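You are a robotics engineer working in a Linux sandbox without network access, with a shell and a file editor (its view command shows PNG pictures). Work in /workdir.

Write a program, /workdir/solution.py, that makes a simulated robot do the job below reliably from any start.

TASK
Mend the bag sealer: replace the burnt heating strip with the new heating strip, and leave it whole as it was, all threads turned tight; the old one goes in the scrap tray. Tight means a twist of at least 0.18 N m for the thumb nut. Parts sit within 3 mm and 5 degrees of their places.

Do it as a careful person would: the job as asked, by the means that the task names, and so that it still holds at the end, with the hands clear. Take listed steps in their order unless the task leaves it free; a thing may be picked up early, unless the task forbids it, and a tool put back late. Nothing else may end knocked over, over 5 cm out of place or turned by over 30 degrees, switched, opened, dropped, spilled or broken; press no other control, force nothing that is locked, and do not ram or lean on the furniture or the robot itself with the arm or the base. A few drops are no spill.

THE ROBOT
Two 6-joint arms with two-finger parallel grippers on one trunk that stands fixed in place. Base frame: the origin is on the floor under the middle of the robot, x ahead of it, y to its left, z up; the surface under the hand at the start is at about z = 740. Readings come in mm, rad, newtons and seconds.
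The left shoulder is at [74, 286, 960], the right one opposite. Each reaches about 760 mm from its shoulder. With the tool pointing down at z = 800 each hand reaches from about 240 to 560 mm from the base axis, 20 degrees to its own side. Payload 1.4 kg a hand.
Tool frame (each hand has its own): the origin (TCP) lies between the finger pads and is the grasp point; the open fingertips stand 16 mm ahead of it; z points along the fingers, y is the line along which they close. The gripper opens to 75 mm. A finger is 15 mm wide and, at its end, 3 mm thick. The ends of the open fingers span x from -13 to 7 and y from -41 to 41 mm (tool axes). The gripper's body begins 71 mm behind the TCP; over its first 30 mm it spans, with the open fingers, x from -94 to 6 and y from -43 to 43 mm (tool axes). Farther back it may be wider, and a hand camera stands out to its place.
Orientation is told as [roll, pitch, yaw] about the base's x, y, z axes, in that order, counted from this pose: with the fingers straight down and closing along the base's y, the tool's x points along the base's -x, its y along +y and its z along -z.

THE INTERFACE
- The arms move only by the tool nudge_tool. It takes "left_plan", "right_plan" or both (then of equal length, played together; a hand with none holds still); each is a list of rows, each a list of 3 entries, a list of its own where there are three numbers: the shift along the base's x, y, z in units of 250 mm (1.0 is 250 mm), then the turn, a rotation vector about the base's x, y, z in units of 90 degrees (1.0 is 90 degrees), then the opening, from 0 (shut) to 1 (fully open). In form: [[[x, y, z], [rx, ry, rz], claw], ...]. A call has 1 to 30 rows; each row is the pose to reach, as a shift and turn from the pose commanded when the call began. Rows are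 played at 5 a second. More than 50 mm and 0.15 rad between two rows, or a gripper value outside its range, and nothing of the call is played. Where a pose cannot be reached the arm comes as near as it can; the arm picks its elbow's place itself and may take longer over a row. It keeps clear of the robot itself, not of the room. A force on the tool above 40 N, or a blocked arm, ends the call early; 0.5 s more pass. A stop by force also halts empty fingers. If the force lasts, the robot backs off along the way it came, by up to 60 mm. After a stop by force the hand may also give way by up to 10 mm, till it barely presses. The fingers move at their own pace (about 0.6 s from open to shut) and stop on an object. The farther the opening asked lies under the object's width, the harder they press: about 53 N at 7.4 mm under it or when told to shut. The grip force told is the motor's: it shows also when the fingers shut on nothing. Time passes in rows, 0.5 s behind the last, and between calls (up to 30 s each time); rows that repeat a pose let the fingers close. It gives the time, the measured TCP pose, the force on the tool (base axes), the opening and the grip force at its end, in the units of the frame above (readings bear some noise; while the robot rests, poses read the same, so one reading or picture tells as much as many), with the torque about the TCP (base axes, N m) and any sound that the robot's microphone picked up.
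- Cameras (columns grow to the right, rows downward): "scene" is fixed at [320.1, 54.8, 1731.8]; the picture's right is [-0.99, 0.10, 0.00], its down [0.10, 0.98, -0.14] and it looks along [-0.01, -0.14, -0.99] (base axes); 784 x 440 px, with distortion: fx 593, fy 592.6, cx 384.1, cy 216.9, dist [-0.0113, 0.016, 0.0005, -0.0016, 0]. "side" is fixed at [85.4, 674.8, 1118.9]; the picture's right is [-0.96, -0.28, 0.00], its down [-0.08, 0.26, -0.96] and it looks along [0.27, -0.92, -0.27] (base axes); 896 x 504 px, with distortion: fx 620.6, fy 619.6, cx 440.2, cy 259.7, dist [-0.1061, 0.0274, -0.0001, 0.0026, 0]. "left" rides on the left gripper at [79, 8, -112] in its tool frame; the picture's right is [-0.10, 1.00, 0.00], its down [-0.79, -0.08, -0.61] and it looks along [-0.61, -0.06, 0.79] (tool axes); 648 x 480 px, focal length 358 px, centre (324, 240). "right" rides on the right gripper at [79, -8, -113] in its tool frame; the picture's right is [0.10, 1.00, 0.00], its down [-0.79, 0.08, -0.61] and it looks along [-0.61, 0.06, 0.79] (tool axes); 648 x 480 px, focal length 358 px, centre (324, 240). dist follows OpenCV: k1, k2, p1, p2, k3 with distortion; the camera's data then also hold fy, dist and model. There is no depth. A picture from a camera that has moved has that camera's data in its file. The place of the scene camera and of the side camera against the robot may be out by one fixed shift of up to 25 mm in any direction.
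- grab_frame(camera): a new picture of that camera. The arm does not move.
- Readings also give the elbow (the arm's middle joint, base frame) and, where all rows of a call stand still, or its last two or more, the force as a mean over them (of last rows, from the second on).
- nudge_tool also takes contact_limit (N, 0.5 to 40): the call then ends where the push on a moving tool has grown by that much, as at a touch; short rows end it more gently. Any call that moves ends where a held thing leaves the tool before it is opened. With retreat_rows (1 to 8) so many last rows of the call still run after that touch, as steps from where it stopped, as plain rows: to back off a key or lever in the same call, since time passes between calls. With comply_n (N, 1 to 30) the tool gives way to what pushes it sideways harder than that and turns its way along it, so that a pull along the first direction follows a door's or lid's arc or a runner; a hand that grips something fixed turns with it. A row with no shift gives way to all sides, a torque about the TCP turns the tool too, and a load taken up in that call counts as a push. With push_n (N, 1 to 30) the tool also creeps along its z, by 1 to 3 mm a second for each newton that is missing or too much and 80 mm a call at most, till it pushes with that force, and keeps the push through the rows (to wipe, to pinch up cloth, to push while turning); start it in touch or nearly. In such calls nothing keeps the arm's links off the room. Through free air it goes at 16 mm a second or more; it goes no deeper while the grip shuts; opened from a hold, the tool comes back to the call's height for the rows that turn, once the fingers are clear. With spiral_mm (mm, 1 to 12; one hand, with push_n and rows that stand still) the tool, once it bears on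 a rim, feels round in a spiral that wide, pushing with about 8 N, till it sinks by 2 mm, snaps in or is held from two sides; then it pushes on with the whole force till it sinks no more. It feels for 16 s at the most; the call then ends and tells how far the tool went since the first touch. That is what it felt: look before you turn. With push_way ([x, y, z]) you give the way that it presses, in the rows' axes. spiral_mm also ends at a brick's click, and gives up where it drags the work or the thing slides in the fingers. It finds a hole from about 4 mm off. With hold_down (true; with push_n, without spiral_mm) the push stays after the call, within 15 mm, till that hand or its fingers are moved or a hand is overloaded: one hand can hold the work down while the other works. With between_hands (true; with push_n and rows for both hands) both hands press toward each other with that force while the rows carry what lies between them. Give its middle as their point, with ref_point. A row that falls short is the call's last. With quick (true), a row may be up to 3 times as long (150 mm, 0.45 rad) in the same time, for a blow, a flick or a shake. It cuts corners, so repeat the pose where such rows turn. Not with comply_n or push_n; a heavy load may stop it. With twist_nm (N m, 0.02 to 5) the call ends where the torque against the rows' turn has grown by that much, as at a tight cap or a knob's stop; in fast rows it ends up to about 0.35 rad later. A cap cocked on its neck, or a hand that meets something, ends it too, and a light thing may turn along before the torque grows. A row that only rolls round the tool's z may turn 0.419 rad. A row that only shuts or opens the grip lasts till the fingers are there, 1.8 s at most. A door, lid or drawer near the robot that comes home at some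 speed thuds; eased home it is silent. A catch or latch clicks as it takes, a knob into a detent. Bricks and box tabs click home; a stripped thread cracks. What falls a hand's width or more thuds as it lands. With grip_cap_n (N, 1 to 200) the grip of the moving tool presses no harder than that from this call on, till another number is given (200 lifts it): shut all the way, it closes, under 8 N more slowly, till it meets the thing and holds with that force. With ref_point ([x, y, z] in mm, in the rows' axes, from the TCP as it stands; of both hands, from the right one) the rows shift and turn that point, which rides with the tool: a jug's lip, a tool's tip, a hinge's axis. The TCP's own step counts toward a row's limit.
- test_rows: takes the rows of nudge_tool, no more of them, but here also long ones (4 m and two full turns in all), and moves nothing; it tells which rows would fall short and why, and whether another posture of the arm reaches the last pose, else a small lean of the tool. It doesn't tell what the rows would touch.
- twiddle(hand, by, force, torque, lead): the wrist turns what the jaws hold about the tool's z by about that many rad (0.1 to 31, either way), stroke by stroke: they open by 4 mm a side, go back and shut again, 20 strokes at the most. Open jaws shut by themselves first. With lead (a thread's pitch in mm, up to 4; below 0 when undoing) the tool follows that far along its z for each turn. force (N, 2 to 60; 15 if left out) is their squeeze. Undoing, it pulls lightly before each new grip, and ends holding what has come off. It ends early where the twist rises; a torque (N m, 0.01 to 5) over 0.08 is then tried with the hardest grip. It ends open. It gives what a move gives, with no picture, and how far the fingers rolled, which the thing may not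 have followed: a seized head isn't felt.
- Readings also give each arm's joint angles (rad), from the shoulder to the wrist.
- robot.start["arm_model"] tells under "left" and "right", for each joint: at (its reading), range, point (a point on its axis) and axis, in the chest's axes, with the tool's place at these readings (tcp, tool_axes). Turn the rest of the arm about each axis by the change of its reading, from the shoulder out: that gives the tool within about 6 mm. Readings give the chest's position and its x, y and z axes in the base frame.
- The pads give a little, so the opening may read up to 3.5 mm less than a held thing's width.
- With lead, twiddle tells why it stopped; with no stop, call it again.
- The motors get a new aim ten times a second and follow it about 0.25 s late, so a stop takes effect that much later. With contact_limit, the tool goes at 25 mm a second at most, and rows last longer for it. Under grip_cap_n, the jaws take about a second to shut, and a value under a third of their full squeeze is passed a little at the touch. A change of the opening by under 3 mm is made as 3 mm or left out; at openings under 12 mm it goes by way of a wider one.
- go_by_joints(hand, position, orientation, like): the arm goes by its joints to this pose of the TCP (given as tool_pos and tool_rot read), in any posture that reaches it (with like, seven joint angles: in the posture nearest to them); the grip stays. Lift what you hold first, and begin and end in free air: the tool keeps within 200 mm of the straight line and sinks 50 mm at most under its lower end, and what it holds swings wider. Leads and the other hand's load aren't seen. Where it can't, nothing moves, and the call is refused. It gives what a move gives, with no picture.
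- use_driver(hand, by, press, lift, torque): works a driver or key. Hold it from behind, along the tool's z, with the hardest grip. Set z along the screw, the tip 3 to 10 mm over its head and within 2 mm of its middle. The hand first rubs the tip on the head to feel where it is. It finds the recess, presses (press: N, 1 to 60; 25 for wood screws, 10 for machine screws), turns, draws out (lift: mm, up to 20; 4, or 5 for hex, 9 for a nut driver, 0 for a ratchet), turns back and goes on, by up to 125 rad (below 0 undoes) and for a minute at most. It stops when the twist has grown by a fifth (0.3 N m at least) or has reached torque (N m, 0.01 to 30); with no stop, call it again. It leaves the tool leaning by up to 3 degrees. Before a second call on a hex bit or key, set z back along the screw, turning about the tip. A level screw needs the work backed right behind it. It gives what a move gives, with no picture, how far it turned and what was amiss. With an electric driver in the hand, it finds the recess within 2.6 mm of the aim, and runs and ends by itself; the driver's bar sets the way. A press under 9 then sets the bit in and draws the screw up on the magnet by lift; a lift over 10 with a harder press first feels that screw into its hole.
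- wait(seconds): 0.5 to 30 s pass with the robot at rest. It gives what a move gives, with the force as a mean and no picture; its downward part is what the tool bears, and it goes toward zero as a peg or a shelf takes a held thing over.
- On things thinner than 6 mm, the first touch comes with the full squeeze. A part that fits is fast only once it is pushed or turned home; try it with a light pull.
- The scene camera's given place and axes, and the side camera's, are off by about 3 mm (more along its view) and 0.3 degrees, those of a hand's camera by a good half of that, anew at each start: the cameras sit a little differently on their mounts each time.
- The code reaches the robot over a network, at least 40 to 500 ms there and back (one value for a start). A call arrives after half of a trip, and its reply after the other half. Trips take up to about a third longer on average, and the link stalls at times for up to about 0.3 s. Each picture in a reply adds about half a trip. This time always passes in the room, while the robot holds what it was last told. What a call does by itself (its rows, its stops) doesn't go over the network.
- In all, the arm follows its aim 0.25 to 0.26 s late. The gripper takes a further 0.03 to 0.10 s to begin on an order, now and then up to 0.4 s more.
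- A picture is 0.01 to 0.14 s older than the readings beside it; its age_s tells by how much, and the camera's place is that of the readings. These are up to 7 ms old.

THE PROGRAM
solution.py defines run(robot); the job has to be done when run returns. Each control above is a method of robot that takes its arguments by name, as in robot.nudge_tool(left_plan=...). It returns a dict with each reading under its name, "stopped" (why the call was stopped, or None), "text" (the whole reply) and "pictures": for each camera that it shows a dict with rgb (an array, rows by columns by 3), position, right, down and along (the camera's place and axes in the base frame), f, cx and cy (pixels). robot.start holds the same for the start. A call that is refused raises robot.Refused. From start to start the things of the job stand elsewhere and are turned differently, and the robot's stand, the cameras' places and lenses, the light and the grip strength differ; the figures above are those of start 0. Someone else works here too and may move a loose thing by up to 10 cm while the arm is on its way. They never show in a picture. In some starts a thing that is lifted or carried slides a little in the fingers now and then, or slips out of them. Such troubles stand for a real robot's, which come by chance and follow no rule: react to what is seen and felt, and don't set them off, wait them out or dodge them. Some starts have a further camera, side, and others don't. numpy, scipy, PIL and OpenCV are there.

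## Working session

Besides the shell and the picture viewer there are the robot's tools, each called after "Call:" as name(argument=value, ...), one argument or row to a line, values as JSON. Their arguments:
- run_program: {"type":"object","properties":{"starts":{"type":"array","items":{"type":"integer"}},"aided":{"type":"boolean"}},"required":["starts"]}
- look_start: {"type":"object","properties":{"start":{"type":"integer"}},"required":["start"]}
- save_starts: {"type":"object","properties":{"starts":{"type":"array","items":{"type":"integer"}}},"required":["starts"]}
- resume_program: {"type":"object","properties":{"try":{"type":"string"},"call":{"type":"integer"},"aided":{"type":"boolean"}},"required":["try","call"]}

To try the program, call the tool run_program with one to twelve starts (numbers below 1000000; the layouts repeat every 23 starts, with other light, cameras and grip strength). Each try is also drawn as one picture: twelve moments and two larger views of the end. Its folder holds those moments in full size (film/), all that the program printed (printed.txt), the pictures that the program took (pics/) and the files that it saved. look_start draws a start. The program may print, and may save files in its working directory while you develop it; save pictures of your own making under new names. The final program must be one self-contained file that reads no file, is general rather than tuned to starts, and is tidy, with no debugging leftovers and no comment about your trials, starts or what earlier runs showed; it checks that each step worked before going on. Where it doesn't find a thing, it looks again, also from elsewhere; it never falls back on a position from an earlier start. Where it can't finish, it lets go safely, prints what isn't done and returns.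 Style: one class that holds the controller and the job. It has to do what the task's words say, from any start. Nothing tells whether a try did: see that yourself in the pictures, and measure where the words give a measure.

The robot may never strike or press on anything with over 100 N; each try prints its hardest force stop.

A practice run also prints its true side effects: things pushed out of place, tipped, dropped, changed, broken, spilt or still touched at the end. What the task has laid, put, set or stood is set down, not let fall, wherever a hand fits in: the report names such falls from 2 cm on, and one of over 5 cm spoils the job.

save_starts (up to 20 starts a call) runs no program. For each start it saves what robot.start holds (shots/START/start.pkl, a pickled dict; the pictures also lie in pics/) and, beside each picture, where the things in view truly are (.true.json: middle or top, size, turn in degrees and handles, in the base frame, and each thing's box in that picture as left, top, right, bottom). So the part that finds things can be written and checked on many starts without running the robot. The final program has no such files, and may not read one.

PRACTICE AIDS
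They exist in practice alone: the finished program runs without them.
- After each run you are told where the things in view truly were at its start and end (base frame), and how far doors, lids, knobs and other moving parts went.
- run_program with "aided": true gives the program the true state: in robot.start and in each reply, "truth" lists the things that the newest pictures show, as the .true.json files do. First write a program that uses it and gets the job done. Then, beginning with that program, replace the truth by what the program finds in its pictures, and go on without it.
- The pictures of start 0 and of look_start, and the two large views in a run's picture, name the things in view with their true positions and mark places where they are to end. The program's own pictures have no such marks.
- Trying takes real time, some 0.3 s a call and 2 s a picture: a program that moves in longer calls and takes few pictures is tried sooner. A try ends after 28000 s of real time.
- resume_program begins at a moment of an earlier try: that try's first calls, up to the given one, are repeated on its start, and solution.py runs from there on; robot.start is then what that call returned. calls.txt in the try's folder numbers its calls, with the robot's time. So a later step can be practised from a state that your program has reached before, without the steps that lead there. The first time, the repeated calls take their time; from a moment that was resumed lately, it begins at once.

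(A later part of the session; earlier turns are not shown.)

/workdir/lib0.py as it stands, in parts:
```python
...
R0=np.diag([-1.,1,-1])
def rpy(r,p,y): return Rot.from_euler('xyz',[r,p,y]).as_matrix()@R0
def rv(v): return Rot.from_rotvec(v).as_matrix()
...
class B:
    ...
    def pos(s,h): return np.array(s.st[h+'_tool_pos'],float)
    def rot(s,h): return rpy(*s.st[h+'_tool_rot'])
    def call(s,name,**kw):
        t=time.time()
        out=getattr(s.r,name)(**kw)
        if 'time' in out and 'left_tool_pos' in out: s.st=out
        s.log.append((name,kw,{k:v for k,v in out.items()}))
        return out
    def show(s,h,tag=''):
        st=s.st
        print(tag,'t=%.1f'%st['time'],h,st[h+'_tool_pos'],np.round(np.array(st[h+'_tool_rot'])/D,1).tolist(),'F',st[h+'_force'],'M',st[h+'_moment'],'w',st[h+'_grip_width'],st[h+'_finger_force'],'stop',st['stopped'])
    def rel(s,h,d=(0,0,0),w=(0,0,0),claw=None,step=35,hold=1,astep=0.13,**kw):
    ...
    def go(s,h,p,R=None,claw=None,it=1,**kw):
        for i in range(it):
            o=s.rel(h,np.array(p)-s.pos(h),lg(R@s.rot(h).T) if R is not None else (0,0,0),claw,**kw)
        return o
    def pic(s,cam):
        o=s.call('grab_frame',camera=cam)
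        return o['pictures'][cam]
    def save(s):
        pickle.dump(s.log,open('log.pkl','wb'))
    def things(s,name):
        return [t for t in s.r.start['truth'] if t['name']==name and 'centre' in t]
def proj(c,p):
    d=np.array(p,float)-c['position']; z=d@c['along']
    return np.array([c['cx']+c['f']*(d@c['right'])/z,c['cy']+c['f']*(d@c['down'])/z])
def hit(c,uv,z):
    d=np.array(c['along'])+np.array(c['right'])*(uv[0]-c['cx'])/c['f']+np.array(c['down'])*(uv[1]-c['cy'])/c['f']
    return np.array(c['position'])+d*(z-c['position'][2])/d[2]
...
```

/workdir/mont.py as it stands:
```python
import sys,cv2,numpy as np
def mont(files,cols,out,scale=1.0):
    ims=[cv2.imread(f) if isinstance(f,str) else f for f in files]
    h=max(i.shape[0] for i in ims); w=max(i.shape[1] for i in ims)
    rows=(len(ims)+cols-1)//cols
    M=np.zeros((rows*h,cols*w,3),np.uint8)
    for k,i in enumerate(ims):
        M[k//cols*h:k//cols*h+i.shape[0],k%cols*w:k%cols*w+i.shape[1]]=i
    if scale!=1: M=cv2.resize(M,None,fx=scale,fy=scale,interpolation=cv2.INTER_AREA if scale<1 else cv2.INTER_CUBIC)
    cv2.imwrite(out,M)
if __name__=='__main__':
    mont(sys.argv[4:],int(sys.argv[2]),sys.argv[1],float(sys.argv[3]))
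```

View /workdir/v/a.png

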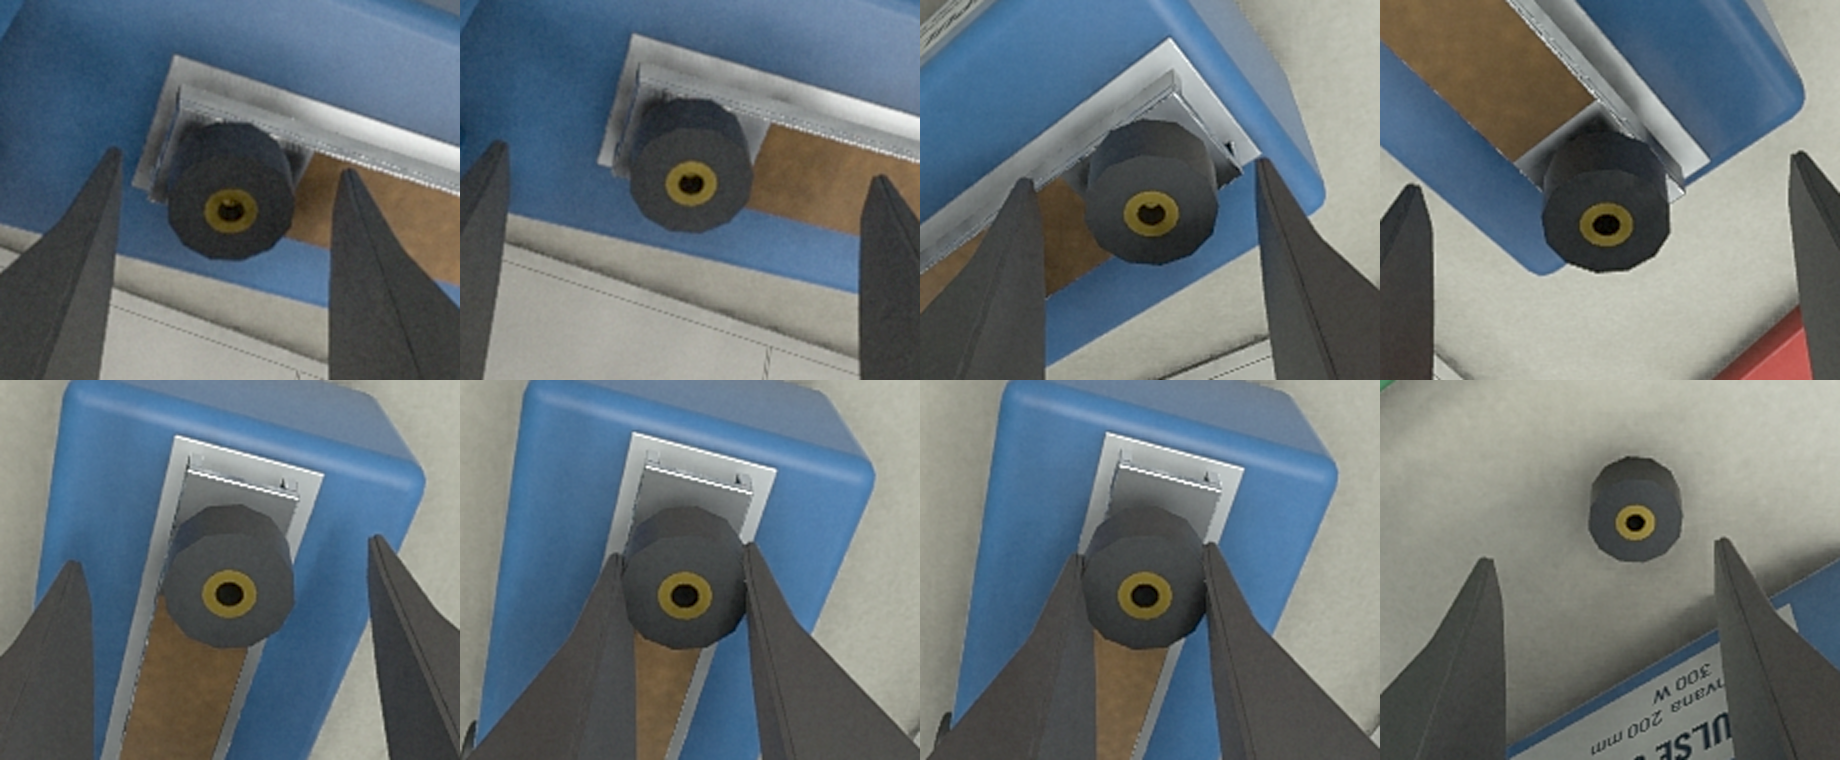

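```bash
cd /workdir; python3 - <<'E'
import pickle
L=pickle.load(open('runs/004_start2/log.pkl','rb'))
for i in range(46,57):
    n,kw,o=L[i]
    print(i+1,n,str(kw)[:90] if n!='nudge_tool' else list(kw.values())[0][-1])
    if n!='grab_frame': print('    ',[l for l in o['text'].split('\n') if not l.startswith(('right','chest','left_elb'))])
    else: print('    ',[(t['name'],t['centre'],t.get('tilt')) for t in o['truth'] if t['name'] in('thumb nut','bag sealer')])
print(L[9][2]['text'][-300:]); print(L[8][2]['text'][-300:])
E
```

```text
47 grab_frame {'camera': 'left'}
     [('bag sealer', [446.0, -80.0, 803.0], 0), ('thumb nut', [444.0, 56.0, 840.0], 0), ('thumb nut', [454.0, -159.0, 837.0], 0)]
48 twiddle {'hand': 'left', 'by': -6.28, 'force': 25, 'lead': -0.8}
     ['time: 590.8', 'left_tool_pos: [445.7, 54.7, 856.1]', 'left_tool_rot: [0.0, 0.106, -1.204]', 'left_force: [1.0, 0.3, 0.0]', 'left_mean force: [0.61, -0.32, -0.09]', 'left_moment: [0.02, 0.0, -0.05]', 'left_grip_width: 58.2', 'left_finger_force: 0.0', 'left_joint angles: [0.639, 1.178, 0.0, 0.517, 1.538, 1.628, -0.562]', 'stops so far: 1, the hardest at 40 N', 'fingers rolled: -5.166', 'strokes: 6']
49 grab_frame {'camera': 'left'}
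     [('bag sealer', [446.0, -80.0, 803.0], 0), ('thumb nut', [445.0, 56.0, 841.0], 0), ('thumb nut', [454.0, -159.0, 837.0], 0)]
50 nudge_tool [[0.0, 0.0, 0.16], [0.0, 0.0, 0.0], 0.2]
     ['time: 592.0', 'left_tool_pos: [445.2, 55.4, 861.2]', 'left_tool_rot: [0.009, 0.105, -1.203]', 'left_force: [0.3, -0.2, -0.6]', 'left_moment: [0.0, -0.01, 0.01]', 'left_grip_width: 23.7', 'left_finger_force: 47.6', 'left_joint angles: [0.641, 1.155, 0.0, 0.539, 1.531, 1.634, -0.56]', 'left hand out of reach, approached as far as the arm can: row 2 (row 2: joint 4 at its end (1 is at the shoulder); short by 9.0 mm and 0.0 rad)', "left joints allow a turn about the tool's z of: [1.396, 0.0]", 'stops so far: 1, the hardest at 40 N']
51 grab_frame {'camera': 'left'}
     [('bag sealer', [446.0, -80.0, 803.0], 0), ('thumb nut', [444.0, 57.0, 845.0], 1), ('thumb nut', [454.0, -159.0, 837.0], 0)]
52 nudge_tool [[0.0, 0.0, 0.12], [0.0, 0.0, 0.0], 0.2]
     ['time: 592.9', 'left_tool_pos: [442.7, 57.0, 868.8]', 'left_tool_rot: [0.007, 0.098, -1.202]', 'left_force: [4.1, -2.3, 0.1]', 'left_moment: [0.05, -0.01, 0.02]', 'left_grip_width: 23.7', 'left_finger_force: 47.5', 'left_joint angles: [0.639, 1.119, 0.0, 0.578, 1.522, 1.63, -0.562]', 'left hand out of reach, approached as far as the arm can: row 1 (row 1: joint 4 at its end (1 is at the shoulder); short by 21.0 mm and 0.0 rad)', "left joints allow a turn about the tool's z of: [1.396, 0.0]", 'stops so far: 1, the hardest at 40 N']
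53 grab_frame {'camera': 'left'}
     [('bag sealer', [446.0, -80.0, 803.0], 0), ('thumb nut', [441.0, 58.0, 852.0], 1), ('thumb nut', [454.0, -159.0, 837.0], 0)]
54 nudge_tool [[-0.3908, -0.068, 0.12480000000000019], [-0.05182134841423496, -0.036940427196211, 0.40954556329265224], 0.2]
     ['time: 595.1', 'left_tool_pos: [345.5, 42.2, 901.7]', 'left_tool_rot: [0.009, 0.002, -0.564]', 'left_force: [0.5, 0.1, -0.7]', 'left_moment: [0.01, 0.04, -0.01]', 'left_grip_width: 23.7', 'left_finger_force: 46.9', 'left_joint angles: [0.721, 0.644, 0.0, 1.285, 1.218, 1.578, 0.157]', "left joints allow a turn about the tool's z of: [2.269, -1.92]", 'stops so far: 1, the hardest at 40 N']
55 nudge_tool [[-0.002, -0.008800000000000011, -0.5068000000000001], [-0.00552827676451987, 0.001971649471244029, 0.003503700860210882], 0.2]
     ['time: 596.7', 'left_tool_pos: [344.7, 37.0, 782.0]', 'left_tool_rot: [0.0, -0.007, -0.555]', 'left_force: [-0.8, 0.5, 1.9]', 'left_moment: [-0.05, -0.21, 0.03]', 'left_grip_width: 23.7', 'left_finger_force: 47.7', 'left_joint angles: [0.726, 0.794, 0.0, 1.522, 0.817, 1.573, 0.171]', "left joints allow a turn about the tool's z of: [2.269, -1.92]", 'stops so far: 1, the hardest at 40 N']
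56 nudge_tool [[0.0, 0.0, -0.1], [0.0, 0.0, 0.0], 0.2]
     ['time: 598.2', 'left_tool_pos: [342.8, 38.5, 781.9]', 'left_tool_rot: [0.002, 0.0, -0.553]', 'left_force: [1.6, 0.4, 1.3]', 'left_moment: [0.01, 0.0, -0.02]', 'left_grip_width: 23.7', 'left_finger_force: 47.2', 'left_joint angles: [0.728, 0.794, 0.0, 1.527, 0.822, 1.573, 0.175]', "left joints allow a turn about the tool's z of: [2.269, -1.92]", 'stops so far: 1, the hardest at 40 N', "stopped in row 5 (left hand): the force on the tool changed by as much as was asked; the commanded pose now lies on the row's line, as far along as the tool got"]
57 nudge_tool [[0.0, 0.0, 0.0], [0.0, 0.0, 0.0], 0.6]
     ['time: 599.4', 'left_tool_pos: [340.7, 34.0, 784.0]', 'left_tool_rot: [-0.016, 0.003, -0.558]', 'left_force: [-0.5, -0.3, 0.1]', 'left_mean force: [-0.81, 0.38, 0.7]', 'left_moment: [0.0, 0.0, -0.01]', 'left_grip_width: 44.7', 'left_finger_force: 0.1', 'left_joint angles: [0.731, 0.796, 0.0, 1.515, 0.831, 1.553, 0.173]', "left joints allow a turn about the tool's z of: [2.269, -1.92]", 'stops so far: 1, the hardest at 40 N']
03, -0.03, 0.03]
right_grip_width: 75.0
right_finger_force: 0.1
right_joint angles: [0.34, 0.813, 0.0, 1.169, 1.145, 1.569, 0.026]
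right_elbow: [260.2, -229.1, 1141.2]
chest position: [0.0, -0.0, 960.0]
chest axes: [[1.0, 0.0, 0.0], [0.0, 1.0, 0.0], [0.0, 0.0, 1.0]]
fingers rolled: -6.283
strokes: 5
dth: 45.1
right_finger_force: 0.8
right_joint angles: [0.372, 0.845, 0.0, 1.145, 1.148, 1.58, 0.03]
right_elbow: [262.1, -220.9, 1134.8]
right joints allow a turn about the tool's z of: [2.094, -2.094]
chest position: [0.0, -0.0, 960.0]
chest axes: [[1.0, 0.0, 0.0], [0.0, 1.0, 0.0], [0.0, 0.0, 1.0]]
```

```bash
cd /workdir; cat >> lib0.py <<'E'
def brass(c,p,rad=45):
    im=cv2.GaussianBlur(c['rgb'].astype(np.float32),(0,0),0.8)
    r,g,bl=im[...,0],im[...,1],im[...,2]
    m=((g-bl)>0.38*g)&(g>0.76*r)&(g<1.02*r)&(g>45)
    n,lab,st,ce=cv2.connectedComponentsWithStats(m.astype(np.uint8))
    u=proj(c,p); best=None
    for i in range(1,n):
        if st[i,4]<60 or st[i,4]>900: continue
        pts=np.column_stack(np.nonzero(lab==i))[:,::-1].astype(np.int32)
        h=cv2.convexHull(pts); M=cv2.moments(h); cc=np.array([M['m10'],M['m01']])/M['m00']
        d=np.linalg.norm(cc-u)
        if d<rad and (best is None or d<best[0]): best=(d,cc)
    return hit(c,best[1],p[2])
E
cat > e3.py <<'E'
def run(robot):
    b=B(robot)
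    rear=np.array([454,-159,843.]);front=np.array([445,57,843.])
    b.go('left',[300,130,900],rpy(0,0,-90*D),it=2)
    b.go('right',[300,-30,880],rpy(0,0,0),claw=0.3,it=2); b.pic('left')
    b.go('right',[300,-50,880],rpy(0,0,80*D),claw=1.0,it=2); b.pic('left')
    b.go('left',[300,160,900],rpy(-45*D,0,0)@R0@rpy(0,0,-90*D),it=2)
    b.go('right',[300,-30,860],rpy(0,0,0),claw=0.3,it=2); b.pic('left'); b.show('left'); b.show('right')
    b.go('left',[250,330,1000],rpy(0,0,0))
    h='right'; R=rpy(0,0,20*D); n=rear
    b.go(h,[300,-100,950]); b.go(h,n+[0,0,80],R,claw=0.6); b.go(h,n+[0,0,28],R); b.show(h)
    for k in range(3):
        b.call('wait',seconds=0.5); b.show(h)
    for ax in range(3):
        for d in (1,1,1,1,-1,-1,-1,-1,.5,.5,.5,.5,-3,3,-3):
            p0=b.pos(h); v=np.zeros(3); v[ax]=d
            b.rel(h,v); p1=b.pos(h)
            s=''
            if ax==0: s=np.round(brass(b.pic(h),n)-n,2)
            print(ax,d,np.round(p1-p0,1),np.round(p1-n,1),b.st[h+'_force'],s)
    for d in (.2,.2,.2,.2,-.2,-.2,-.2,-.2,1,-1):
        b.rel(h,w=[0,0,d*D]); print(d,np.round(np.array(b.st[h+'_tool_rot'])/D,2),b.pos(h))
    b.save()
E
cat lib0.py e3.py > solution.py
```

```text
(no output)
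```

Call:
run_program(
  starts=[2,5],
  aided=true,
)

```text
start 2: the program ran to its end; ended at 84 s after 90 calls; force stops 0; side effects: none; picture: runs/005_start2/film.png
truly, at the start (base frame, mm): bag sealer middle [446.0, -79.0, 803.0], turned -88.0 degrees; new heating strip middle [237.0, -75.0, 748.0], turned -92.0 degrees; strip cover middle [449.0, -51.0, 823.0], turned -88.0 degrees; thumb nut middle [445.0, 57.0, 836.0], turned -88.0 degrees; thumb nut middle [454.0, -159.0, 836.0], turned -88.0 degrees; burnt heating strip middle [449.0, -51.0, 821.0], turned -88.0 degrees; scrap tray top [366.0, 228.0, 744.0], turned -161.0 degrees; sealer arm middle [461.0, -353.0, 958.0], turned to 140.0 degrees (shut 0.0, open 140.0); spares tray middle [232.0, -75.0, 748.0], turned -92.0 degrees; scrap tray middle [366.0, 228.0, 748.0], turned -161.0 degrees; bag sealer leaflet middle [673.0, -18.0, 873.0], turned -95.0 degrees
truly, at the end (base frame, mm): bag sealer middle [446.0, -79.0, 803.0], turned -88.0 degrees; new heating strip middle [237.0, -75.0, 748.0], turned -92.0 degrees; strip cover middle [449.0, -51.0, 823.0], turned -88.0 degrees; thumb nut middle [445.0, 57.0, 836.0], turned -88.0 degrees; thumb nut middle [454.0, -159.0, 836.0], turned -88.0 degrees; burnt heating strip middle [449.0, -51.0, 821.0], turned -88.0 degrees; scrap tray top [366.0, 228.0, 744.0], turned -161.0 degrees; sealer arm middle [461.0, -353.0, 958.0], turned to 140.0 degrees (shut 0.0, open 140.0); bag sealer leaflet middle [673.0, -18.0, 873.0], turned -95.0 degrees; spares tray middle [232.0, -75.0, 748.0], turned -92.0 degrees; scrap tray middle [366.0, 228.0, 748.0], turned -161.0 degrees
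truly, parts that move: sealer arm turns from 0 (shut) to 140 (open) degrees: 140 at the start, 140 to 140 on the way, 140 at the end
2.2 -2.5 26.8] [0.3, 0.1, 0.0] [ 0.33 -0.35  0.  ]
0 0.5 [1.  0.  1.1] [ 3.2 -2.5 27.9] [-0.5, -0.4, -0.9] [ 0.09 -1.14  0.  ]
0 -3 [-3.9 -0.1 -3.4] [-0.7 -2.6 24.5] [-2.2, -0.5, 0.0] [ 0.94 -2.09  0.  ]
0 3 [4.6 0.5 4.8] [ 3.9 -2.1 29.3] [-0.9, 0.2, 0.8] [ 0.53 -1.81  0.  ]
0 -3 [-4.1 -1.1 -4.8] [-0.2 -3.2 24.5] [0.2, 0.6, 0.6] [0.21 0.04 0.  ]
1 1 [-0.4  0.1  0.5] [-0.6 -3.1 25. ] [1.6, 1.4, -0.4] 
1 1 [-0.3  1.1  0.7] [-0.9 -2.  25.7] [0.4, 0.0, -0.5] 
1 1 [0.3 0.7 0. ] [-0.6 -1.3 25.7] [0.0, -0.2, -1.1] 
1 1 [-0.2  0.8  0.3] [-0.8 -0.5 26. ] [-2.1, -2.0, -0.3] 
1 -1 [ 0.9 -0.1  0.9] [ 0.1 -0.6 26.9] [1.1, -0.1, -0.2] 
1 -1 [ 0.7 -0.8 -0.2] [ 0.8 -1.4 26.7] [2.0, 1.0, -0.6] 
1 -1 [-0.7 -0.6 -1.2] [ 0.1 -2.  25.5] [0.8, 0.6, 0.0] 
1 -1 [ 0.1 -0.6  0.1] [ 0.2 -2.6 25.6] [-0.4, -0.2, 0.7] 
1 0.5 [-0.4  0.4 -0.2] [-0.2 -2.2 25.4] [1.0, 0.9, 1.0] 
1 0.5 [-0.3  0.2  0.1] [-0.5 -2.  25.5] [-0.4, 0.6, 0.4] 
1 0.5 [0. 0. 0.] [-0.5 -2.  25.5] [-0.4, -0.1, -0.6] 
1 0.5 [1.8 1.  2.4] [ 1.3 -1.  27.9] [0.0, -0.8, 0.0] 
1 -3 [-0.4 -2.2 -1.1] [ 0.9 -3.2 26.8] [0.5, 0.0, -0.1] 
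1 3 [-0.5  1.7  0.7] [ 0.4 -1.5 27.5] [-0.8, -0.2, 0.2] 
1 -3 [ 0.  -1.5 -1.4] [ 0.4 -3.  26.1] [1.4, 0.9, 0.0] 
2 1 [-0.1 -0.5  0.1] [ 0.3 -3.5 26.2] [-0.3, -0.3, 0.9] 
2 1 [-0.6  0.8  0.5] [-0.3 -2.7 26.7] [0.4, 0.1, 0.5] 
2 1 [ 0.9 -0.8  2.3] [ 0.6 -3.5 29. ] [-0.6, -0.1, 0.1] 
2 1 [-0.2 -0.5  0.1] [ 0.4 -4.  29.1] [1.2, 1.0, -0.2] 
2 -1 [-1.1  0.3 -2. ] [-0.7 -3.7 27.1] [0.8, 0.6, 0.3] 
2 -1 [ 0.3  0.2 -0.2] [-0.4 -3.5 26.9] [1.0, 0.0, 0.1] 
2 -1 [ 0.1 -0.3 -0.8] [-0.3 -3.8 26.1] [0.6, 0.3, 0.4] 
2 -1 [-0.5 -0.5 -1. ] [-0.8 -4.3 25.1] [0.4, -0.6, 0.7] 
2 0.5 [0. 0. 0.] [-0.8 -4.3 25.1] [0.6, 0.7, 0.7] 
2 0.5 [0. 0. 0.] [-0.8 -4.3 25.1] [0.5, 0.3, 0.2] 
2 0.5 [-0.3  0.1  0.2] [-1.1 -4.2 25.3] [0.2, 0.3, 0.0] 
2 0.5 [0.4 0.  1.3] [-0.7 -4.2 26.6] [0.4, -0.3, -0.5] 
2 -3 [ 0.8  0.4 -1.6] [ 0.1 -3.8 25. ] [0.0, 0.5, 0.2] 
2 3 [-0.4 -0.1  2.3] [-0.3 -3.9 27.3] [0.3, -0.8, 0.9] 
2 -3 [ 0.5  0.2 -1.9] [ 0.2 -3.7 25.4] [0.2, 0.0, -0.3] 
0.2 [ 0.    0.69 20.23] [ 454.2 -162.7  868.4]
0.2 [ 0.    0.74 20.63] [ 454.  -162.9  869.3]
0.2 [ 0.    0.63 20.63] [ 454.4 -163.2  868.8]
0.2 [ 0.    0.63 21.08] [ 454.3 -163.1  868.8]
-0.2 [ 0.    0.63 21.08] [ 454.6 -163.6  869.1]
-0.2 [ 0.    0.69 20.68] [ 454.4 -163.1  869.1]
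-0.2 [ 0.    0.69 20.68] [ 454.4 -163.1  869.1]
-0.2 [ 0.    0.8  20.51] [ 453.5 -163.4  868.2]
1 [ 0.    0.8  20.91] [ 453.5 -163.   868.4]
-1 [ 0.    0.8  20.57] [ 453.9 -163.2  868.7]

start 5: the program crashed; ended at 30 s after 22 calls; force stops 0; side effects: bag sealer is still touched; picture: runs/005_start5/film.png
truly, at the start (base frame, mm): bag sealer middle [445.0, -44.0, 803.0], turned -89.0 degrees; new heating strip middle [221.0, -89.0, 748.0], turned 93.0 degrees; strip cover middle [449.0, -16.0, 823.0], turned -89.0 degrees; thumb nut middle [447.0, 92.0, 836.0], turned -89.0 degrees; thumb nut middle [451.0, -124.0, 836.0], turned -89.0 degrees; burnt heating strip middle [449.0, -16.0, 821.0], turned -89.0 degrees; scrap tray top [391.0, 277.0, 744.0], turned 177.0 degrees; spares tray middle [245.0, -61.0, 748.0], turned -99.0 degrees; sealer arm middle [454.0, -318.0, 958.0], turned to 140.0 degrees (shut 0.0, open 140.0); scrap tray middle [391.0, 277.0, 748.0], turned 177.0 degrees; bag sealer leaflet middle [671.0, -83.0, 873.0], turned -106.0 degrees
truly, at the end (base frame, mm): bag sealer middle [445.0, -44.0, 803.0], turned -89.0 degrees; new heating strip middle [221.0, -89.0, 748.0], turned 93.0 degrees; strip cover middle [449.0, -16.0, 823.0], turned -89.0 degrees; thumb nut middle [447.0, 92.0, 836.0], turned -89.0 degrees; thumb nut middle [451.0, -124.0, 836.0], turned -89.0 degrees; burnt heating strip middle [449.0, -16.0, 821.0], turned -89.0 degrees; scrap tray top [391.0, 277.0, 744.0], turned 177.0 degrees; sealer arm middle [454.0, -318.0, 958.0], turned to 140.0 degrees (shut 0.0, open 140.0); bag sealer leaflet middle [671.0, -83.0, 873.0], turned -106.0 degrees; spares tray middle [245.0, -61.0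, 748.0], turned -99.0 degrees; scrap tray middle [391.0, 277.0, 748.0], turned 177.0 degrees
truly, parts that move: sealer arm turns from 0 (shut) to 140 (open) degrees: 140 at the start, 140 to 140 on the way, 140 at the end
 t=15.3 left [299.5, 160.2, 898.9] [0.2, -45.1, -90.6] F [-0.5, 0.0, -0.2] M [0.02, 0.02, -0.02] w 74.9 0.1 stop None
 t=15.3 right [298.5, -30.5, 858.8] [-0.3, 0.0, -0.1] F [-0.1, -0.4, 0.0] M [0.03, 0.02, 0.01] w 22.8 0.0 stop None
 t=24.2 right [452.4, -159.3, 877.0] [0.1, 0.6, 20.1] F [0.5, 1.1, 3.6] M [-0.05, -0.07, 0.0] w 44.8 0.0 stop None
 t=25.4 right [452.4, -159.3, 877.0] [0.1, 0.6, 20.1] F [1.1, 0.7, 3.8] M [-0.09, -0.04, 0.06] w 44.8 0.0 stop None
 t=26.8 right [452.4, -159.3, 877.0] [0.1, 0.6, 20.1] F [1.1, 0.8, 3.0] M [-0.05, -0.04, 0.01] w 44.8 0.0 stop None
 t=28.0 right [452.4, -159.3, 877.0] [0.1, 0.6, 20.1] F [1.8, 0.7, 3.2] M [-0.06, -0.02, 0.05] w 44.8 0.1 stop None
Traceback (most recent call last):
  File "solution.py", line 97, in run
    if ax==0: s=np.round(brass(b.pic(h),n)-n,2)
                         ~~~~~^^^^^^^^^^^^
  File "solution.py", line 78, in brass
    return hit(c,best[1],p[2])
                 ~~~~^^^
TypeError: 'NoneType' object is not subscriptable
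```

```bash
cd /workdir; head -22 runs/005_start2/printed.txt | cut -c1-200; P=runs/005_start2/pics; ls $P/*left.png; python3 mont.py v/a.png 3 1 $(ls $P/*left.png | tail -3)
```

```text
 t=14.0 left [299.9, 159.8, 899.7] [0.0, -45.1, -89.9] F [0.7, 0.9, -0.2] M [0.04, -0.02, -0.03] w 75.0 0.0 stop None
 t=14.0 right [298.6, -30.4, 859.0] [-0.1, 0.2, 0.3] F [-0.5, 0.5, 0.4] M [-0.01, 0.01, 0.02] w 22.5 0.0 stop None
 t=22.4 right [455.7, -159.4, 871.5] [0.0, 0.2, 20.1] F [-0.1, 0.4, 0.7] M [0.03, -0.03, 0.01] w 45.4 0.0 stop None
 t=23.5 right [455.7, -159.4, 871.5] [0.0, 0.2, 20.1] F [-0.1, 0.2, 0.3] M [0.0, 0.01, 0.0] w 45.4 0.1 stop None
 t=24.6 right [455.6, -159.4, 871.5] [0.0, 0.2, 20.1] F [-0.6, -0.7, -0.1] M [0.01, 0.03, 0.0] w 45.4 0.0 stop None
 t=25.7 right [455.6, -159.4, 871.5] [0.0, 0.2, 20.1] F [0.3, -0.2, 1.1] M [-0.03, 0.0, 0.0] w 45.4 0.0 stop None
0 1 [0. 0. 0.] [ 1.6 -0.4 28.5] [0.1, 0.1, 0.2] [ 0.31 -0.24  0.  ]
0 1 [ 0.9 -0.1  0.1] [ 2.5 -0.5 28.6] [-0.5, 0.0, 0.5] [ 0.36 -0.4   0.  ]
0 1 [ 1.  -0.5 -0.2] [ 3.5 -1.  28.4] [-0.2, 0.2, 0.2] [ 0.39 -0.74  0.  ]
0 1 [ 1.  -0.4  0.2] [ 4.5 -1.4 28.6] [-0.2, -0.2, 0.2] [ 0.13 -1.03  0.  ]
0 -1 [-1.  -0.4 -1.1] [ 3.5 -1.8 27.5] [0.6, 0.2, 0.4] [-3.11 -0.24  0.  ]
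0 -1 [0. 0. 0.] [ 3.5 -1.8 27.5] [1.0, 0.2, -0.1] [ 0.34 -0.94  0.  ]
0 -1 [-1.3 -0.8 -1.3] [ 2.2 -2.6 26.2] [-0.2, -0.4, -0.5] [-0.22 -2.93  0.  ]
0 -1 [-1.2 -0.4 -0.6] [ 1.  -3.  25.6] [1.2, 0.9, 0.3] [ 0.15 -0.45  0.  ]
0 0.5 [ 0.4  0.5 -0.3] [ 1.4 -2.5 25.3] [0.0, 1.1, 0.3] [-0.56 -2.94  0.  ]
0 0.5 [0.  0.5 0.7] [ 1.4 -2.  26. ] [2.1, 0.7, 0.1] [-0.01 -0.33  0.  ]
0 0.5 [ 0.8 -0.5  0.8] [ 2.2 -2.5 26.8] [0.3, 0.1, 0.0] [ 0.33 -0.35  0.  ]
0 0.5 [1.  0.  1.1] [ 3.2 -2.5 27.9] [-0.5, -0.4, -0.9] [ 0.09 -1.14  0.  ]
0 -3 [-3.9 -0.1 -3.4] [-0.7 -2.6 24.5] [-2.2, -0.5, 0.0] [ 0.94 -2.09  0.  ]
0 3 [4.6 0.5 4.8] [ 3.9 -2.1 29.3] [-0.9, 0.2, 0.8] [ 0.53 -1.81  0.  ]
0 -3 [-4.1 -1.1 -4.8] [-0.2 -3.2 24.5] [0.2, 0.6, 0.6] [0.21 0.04 0.  ]
1 1 [-0.4  0.1  0.5] [-0.6 -3.1 25. ] [1.6, 1.4, -0.4] 
runs/005_start2/pics/000_left.png
runs/005_start2/pics/006_left.png
runs/005_start2/pics/009_left.png
runs/005_start2/pics/015_left.png
```

View /workdir/v/a.png

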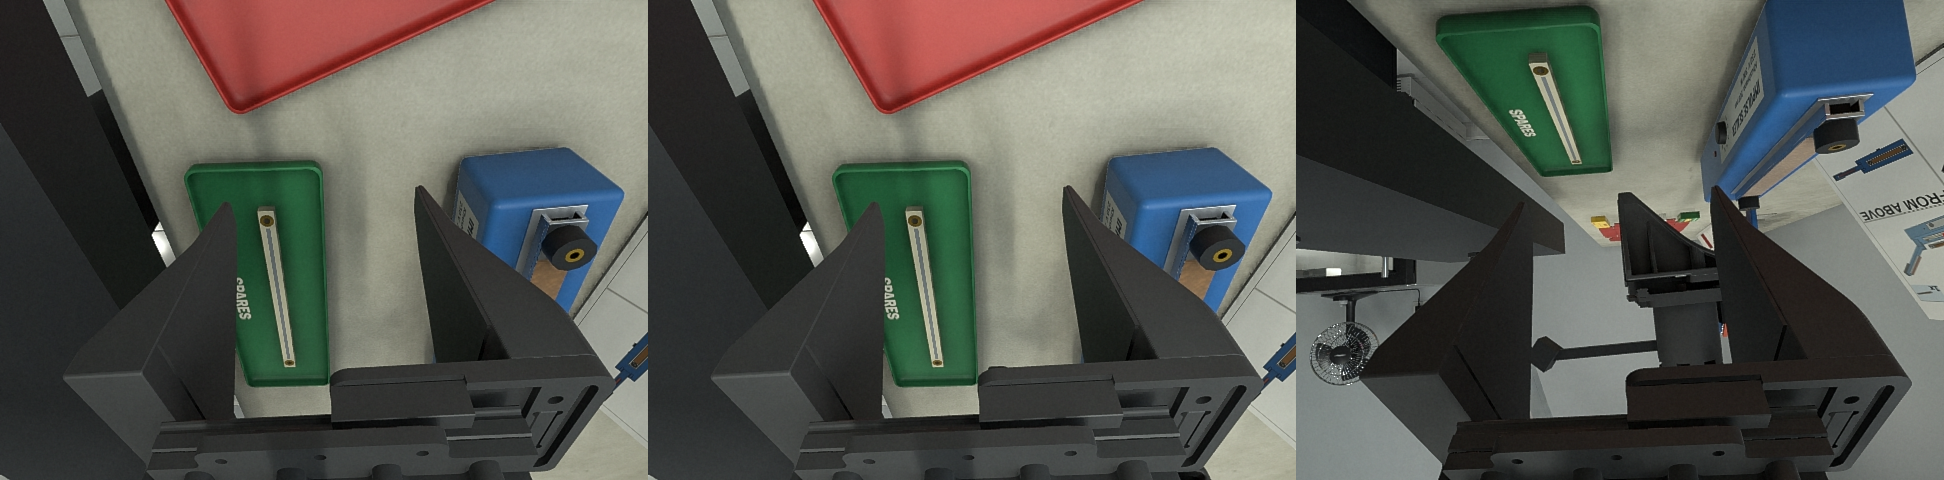

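```bash
cd /workdir; python3 - <<'E'
import json,numpy as np,cv2
P='runs/005_start2/pics/015_left'
c=json.load(open(P+'.json'));im=cv2.imread(P+'.png')
xs=np.arange(-130,130,.3);zs=np.arange(200,-40,-.3)
X,Z=np.meshgrid(xs,zs)
p=np.stack([298.6+X,np.full_like(X,-30.4+13),859+Z],-1)-c['position']
z=p@c['along'];u=324+c['f']*(p@c['right'])/z;v=240+c['f']*(p@c['down'])/z
o=cv2.remap(im,u.astype('f4'),v.astype('f4'),cv2.INTER_CUBIC);o=(255*(o/255.)**.55).astype('u1')
for k in range(-120,130,20):
    i=int((k+130)/.3);cv2.line(o,(i,0),(i,799),(0,255,255),1);cv2.putText(o,str(k),(i+2,12),0,.4,(0,0,255))
for k in range(-20,200,20):
    i=int((200-k)/.3);cv2.line(o,(0,i),(866,i),(0,255,255),1);cv2.putText(o,str(k),(2,i-2),0,.4,(0,0,255))
cv2.imwrite('v/a.png',o)
E
```

```text
(no output)
```

View /workdir/v/a.png

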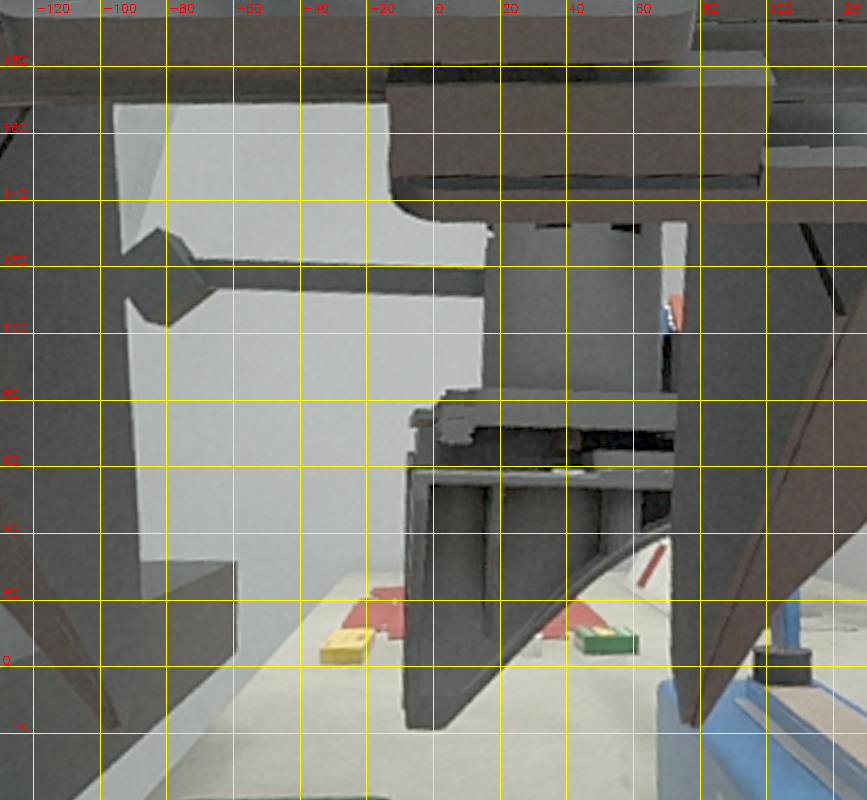

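```bash
cd /workdir; cat >> lib0.py <<'E'
def ik(h,p,R):
    s=1 if h=='left' else -1
    z=R[:,2]; W=np.array(p)-166.4*z-43.8*R[:,0]-[60,300*s,960]
    az=np.arctan2(W[1],W[0]); e=np.array([np.cos(az),np.sin(az),0]); n=np.array([-e[1],e[0],0])
    pit=np.arctan2(z@e,z[2])%(2*np.pi); lat=np.arcsin(z@n)
    r=W@e-20-74*np.sin(pit); u=W[2]-74*np.cos(pit); L=np.hypot(r,u)
    c=(L*L-264**2-252.2**2)/(2*264*252.2)
    if c>1: return None
    b=np.arccos(c); q1=np.arctan2(r,u)-np.arctan2(252.2*np.sin(b),264+252.2*np.cos(b)); q3=b+0.2402
    a5=np.cos(pit)*e-np.sin(pit)*np.array([0,0,1.])
    roll=np.arctan2(np.cross(a5,R[:,0])@z,a5@R[:,0])
    return np.array([az,q1,q3,pit-q1-q3,lat,roll,516.2-L])
E
cat > e4.py <<'E'
def nutinfo(o): return [(t['centre'],t['yaw'],t['tilt']) for t in o['truth'] if t['name'] in('thumb nut','bag sealer')]
def run(robot):
    b=B(robot)
    ns=sorted([np.array(t['centre'])+[0,0,7] for t in b.things('thumb nut')],key=lambda p:p[1])
    print(ik('right',b.pos('right'),b.rot('right')),b.st['right_joint angles'])
    b.go('left',[250,330,1000])
    for h,n,yaw,lean,spot in (('right',ns[0],20*D,0,[330,-230]),('left',ns[1],-32*D,15*D,[320,60])):
        R=rpy(0,-lean,yaw); span=2.4 if h=='right' else 1.6
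        off=R@np.array([2,0,16.]); 
        b.go(h,n+[0,0,70]-off,R,claw=0.6)
        b.go(h,n+[0,0,10]-off,R); b.show(h)
        n=brass(b.pic(h),n,25); print('nut',n)
        b.go(h,n+[0,0,-11]-off,R,step=10); b.show(h); b.pic(h)
        print(ik(h,b.pos(h),b.rot(h)),b.st[h+'_joint angles'])
        b.rel(h,w=[0,0,-span/2],claw=35/75,ref_point=off.tolist()); b.show(h); b.pic(h)
        N=int(np.ceil(span/0.4))
        for k in range(int(6.6*6.283/span)+1):
            dz=0.8*span/6.283
            rows=[[[0,0,0],[0,0,0],0.25]]+[[[0,0,dz*i/N/250],[0,0,span*i/N/(np.pi/2)],0.25] for i in range(1,N+1)]
            rows+=[rows[-1]]
            ref=(rv([0,0,-span/2])@off).tolist()
            o=b.call('nudge_tool',**{h+'_plan':rows},quick=True,ref_point=ref); b.show(h,'A'); print(nutinfo(o))
            if k==int(6.6*6.283/span): break
            rows=[[[0,0,0],[0,0,0],35/75]]+[[[0,0,0],[0,0,-span*i/N/(np.pi/2)],35/75] for i in range(1,N+1)]
            rows+=[rows[-1]]
            ref=(rv([0,0,span/2])@off).tolist()
            o=b.call('nudge_tool',**{h+'_plan':rows},quick=True,ref_point=ref); b.show(h,'B')
        b.claw[h]=0.25; b.pic(h)
        o=b.rel(h,[0,0,15],step=5,contact_limit=8); b.show(h); b.pic(h); print(nutinfo(o))
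        b.rel(h,[0,0,30]); b.show(h); b.pic(h)
        R=rpy(0,-lean,90*D if h=='right' else -90*D)
        b.go(h,spot+[900],R); b.go(h,spot+[775],R)
        o=b.rel(h,[0,0,-25],step=3,contact_limit=5); b.show(h); print(nutinfo(o))
        b.rel(h,claw=0.6); b.rel(h,[0,0,40]); b.pic(h); b.rel(h,[0,0,130])
        b.go(h,[300,-330 if h=='right' else 330,1000],rpy(0,0,0))
    b.save()
E
cat lib0.py e4.py > solution.py
```

```text
(no output)
```

Call:
run_program(
  starts=[2],
  aided=true,
)

```text
start 2: the program ran to its end; ended at 240 s after 127 calls; force stops 0; side effects: none; picture: runs/006_start2/film.png
truly, at the start (base frame, mm): bag sealer middle [446.0, -79.0, 803.0], turned -88.0 degrees; new heating strip middle [237.0, -75.0, 748.0], turned -92.0 degrees; strip cover middle [449.0, -51.0, 823.0], turned -88.0 degrees; thumb nut middle [445.0, 57.0, 836.0], turned -88.0 degrees; thumb nut middle [454.0, -159.0, 836.0], turned -88.0 degrees; burnt heating strip middle [449.0, -51.0, 821.0], turned -88.0 degrees; scrap tray top [366.0, 228.0, 744.0], turned -161.0 degrees; sealer arm middle [461.0, -353.0, 958.0], turned to 140.0 degrees (shut 0.0, open 140.0); spares tray middle [232.0, -75.0, 748.0], turned -92.0 degrees; scrap tray middle [366.0, 228.0, 748.0], turned -161.0 degrees; bag sealer leaflet middle [673.0, -18.0, 873.0], turned -95.0 degrees
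truly, at the end (base frame, mm): bag sealer middle [446.0, -79.0, 803.0], turned -87.0 degrees; new heating strip middle [236.0, -75.0, 748.0], turned -92.0 degrees; strip cover middle [448.0, -52.0, 823.0], turned -88.0 degrees; thumb nut middle [317.0, 61.0, 747.0], turned 13.0 degrees; thumb nut middle [324.0, -238.0, 747.0], turned -123.0 degrees; burnt heating strip middle [448.0, -51.0, 821.0], turned -88.0 degrees; scrap tray top [366.0, 228.0, 744.0], turned -161.0 degrees; sealer arm middle [462.0, -353.0, 958.0], turned to 140.0 degrees (shut 0.0, open 140.0); scrap tray middle [366.0, 228.0, 748.0], turned -161.0 degrees; spares tray middle [230.0, -75.0, 748.0], turned -92.0 degrees
truly, parts that move: sealer arm turns from 0 (shut) to 140 (open) degrees: 140 at the start, 140 to 140 on the way, 140 at the end
0, 840.0], 16.0, 0), ([324.0, -238.0, 747.0], -123.0, 0)]
B t=203.0 left [445.6, 55.3, 856.0] [0.4, -14.8, -78.2] F [-1.1, 1.0, 0.1] M [0.01, 0.02, -0.02] w 35.5 0.1 stop None
A t=205.0 left [445.7, 56.2, 856.2] [0.8, -15.8, 13.1] F [2.1, -0.7, 0.3] M [0.12, 0.05, -0.02] w 24.6 30.5 stop None
[([446.0, -79.0, 803.0], -87.0, 0), ([444.0, 57.0, 840.0], 108.0, 0), ([324.0, -238.0, 747.0], -123.0, 0)]
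B t=207.0 left [445.4, 53.7, 855.8] [0.3, -14.8, -78.3] F [-2.7, 1.1, -0.2] M [0.02, 0.0, -0.01] w 35.5 0.0 stop None
A t=209.0 left [445.4, 56.2, 855.6] [0.8, -15.7, 13.2] F [0.2, 0.9, 0.5] M [0.11, 0.05, 0.0] w 24.4 29.9 stop None
[([446.0, -79.0, 803.0], -87.0, 0), ([444.0, 57.0, 841.0], -159.0, 0), ([324.0, -238.0, 747.0], -123.0, 0)]
B t=211.0 left [446.1, 54.5, 855.4] [0.5, -14.7, -78.3] F [-0.2, 0.9, -0.1] M [-0.01, -0.02, 0.03] w 35.5 0.2 stop None
A t=213.0 left [445.2, 55.7, 855.6] [0.7, -15.5, 13.7] F [-0.7, 1.2, 0.6] M [-0.02, 0.01, -0.01] w 24.4 29.8 stop None
[([446.0, -79.0, 803.0], -87.0, 0), ([444.0, 56.0, 841.0], -67.0, 0), ([324.0, -238.0, 747.0], -123.0, 0)]
B t=215.0 left [446.0, 53.9, 856.6] [0.1, -15.0, -78.2] F [-0.4, -0.1, -0.3] M [-0.02, -0.02, 0.01] w 35.3 0.0 stop None
A t=217.0 left [445.9, 56.0, 855.8] [0.5, -15.5, 13.5] F [0.5, 0.6, 1.7] M [0.02, -0.02, 0.0] w 23.9 30.5 stop None
[([446.0, -79.0, 803.0], -87.0, 0), ([444.0, 56.0, 841.0], 25.0, 1), ([324.0, -238.0, 747.0], -123.0, 0)]
B t=219.4 left [444.6, 55.7, 855.3] [0.3, -15.0, -78.1] F [-1.4, 0.5, -0.7] M [0.02, -0.02, -0.02] w 35.1 0.0 stop None
A t=221.4 left [444.2, 55.9, 855.3] [0.5, -15.3, 13.7] F [-1.6, 1.9, 0.3] M [0.01, -0.04, -0.04] w 23.9 30.2 stop None
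[([446.0, -79.0, 803.0], -87.0, 0), ([444.0, 56.0, 841.0], 118.0, 1), ([324.0, -238.0, 747.0], -123.0, 0)]
 t=223.0 left [445.2, 54.7, 866.6] [0.6, -15.1, 13.6] F [0.2, 0.0, 0.0] M [0.02, 0.03, 0.0] w 23.9 30.9 stop None
[([446.0, -79.0, 803.0], -87.0, 0), ([445.0, 55.0, 851.0], 118.0, 1), ([324.0, -238.0, 747.0], -123.0, 0)]
 t=224.2 left [443.9, 53.4, 892.5] [0.7, -14.9, 13.6] F [-0.8, 0.8, -0.9] M [-0.01, -0.01, -0.04] w 23.9 30.7 stop None
 t=232.1 left [318.0, 59.5, 762.1] [-0.3, -15.0, -90.4] F [0.6, -0.4, 0.5] M [0.01, -0.02, 0.01] w 23.9 30.5 stop stopped in row 10 (left hand): the force on the tool changed by as much as was asked; the commanded pose now lies on the row's line, as far along as the tool got
[([446.0, -79.0, 803.0], -87.0, 0), ([316.0, 61.0, 747.0], 13.0, 0), ([324.0, -238.0, 747.0], -123.0, 0)]
```

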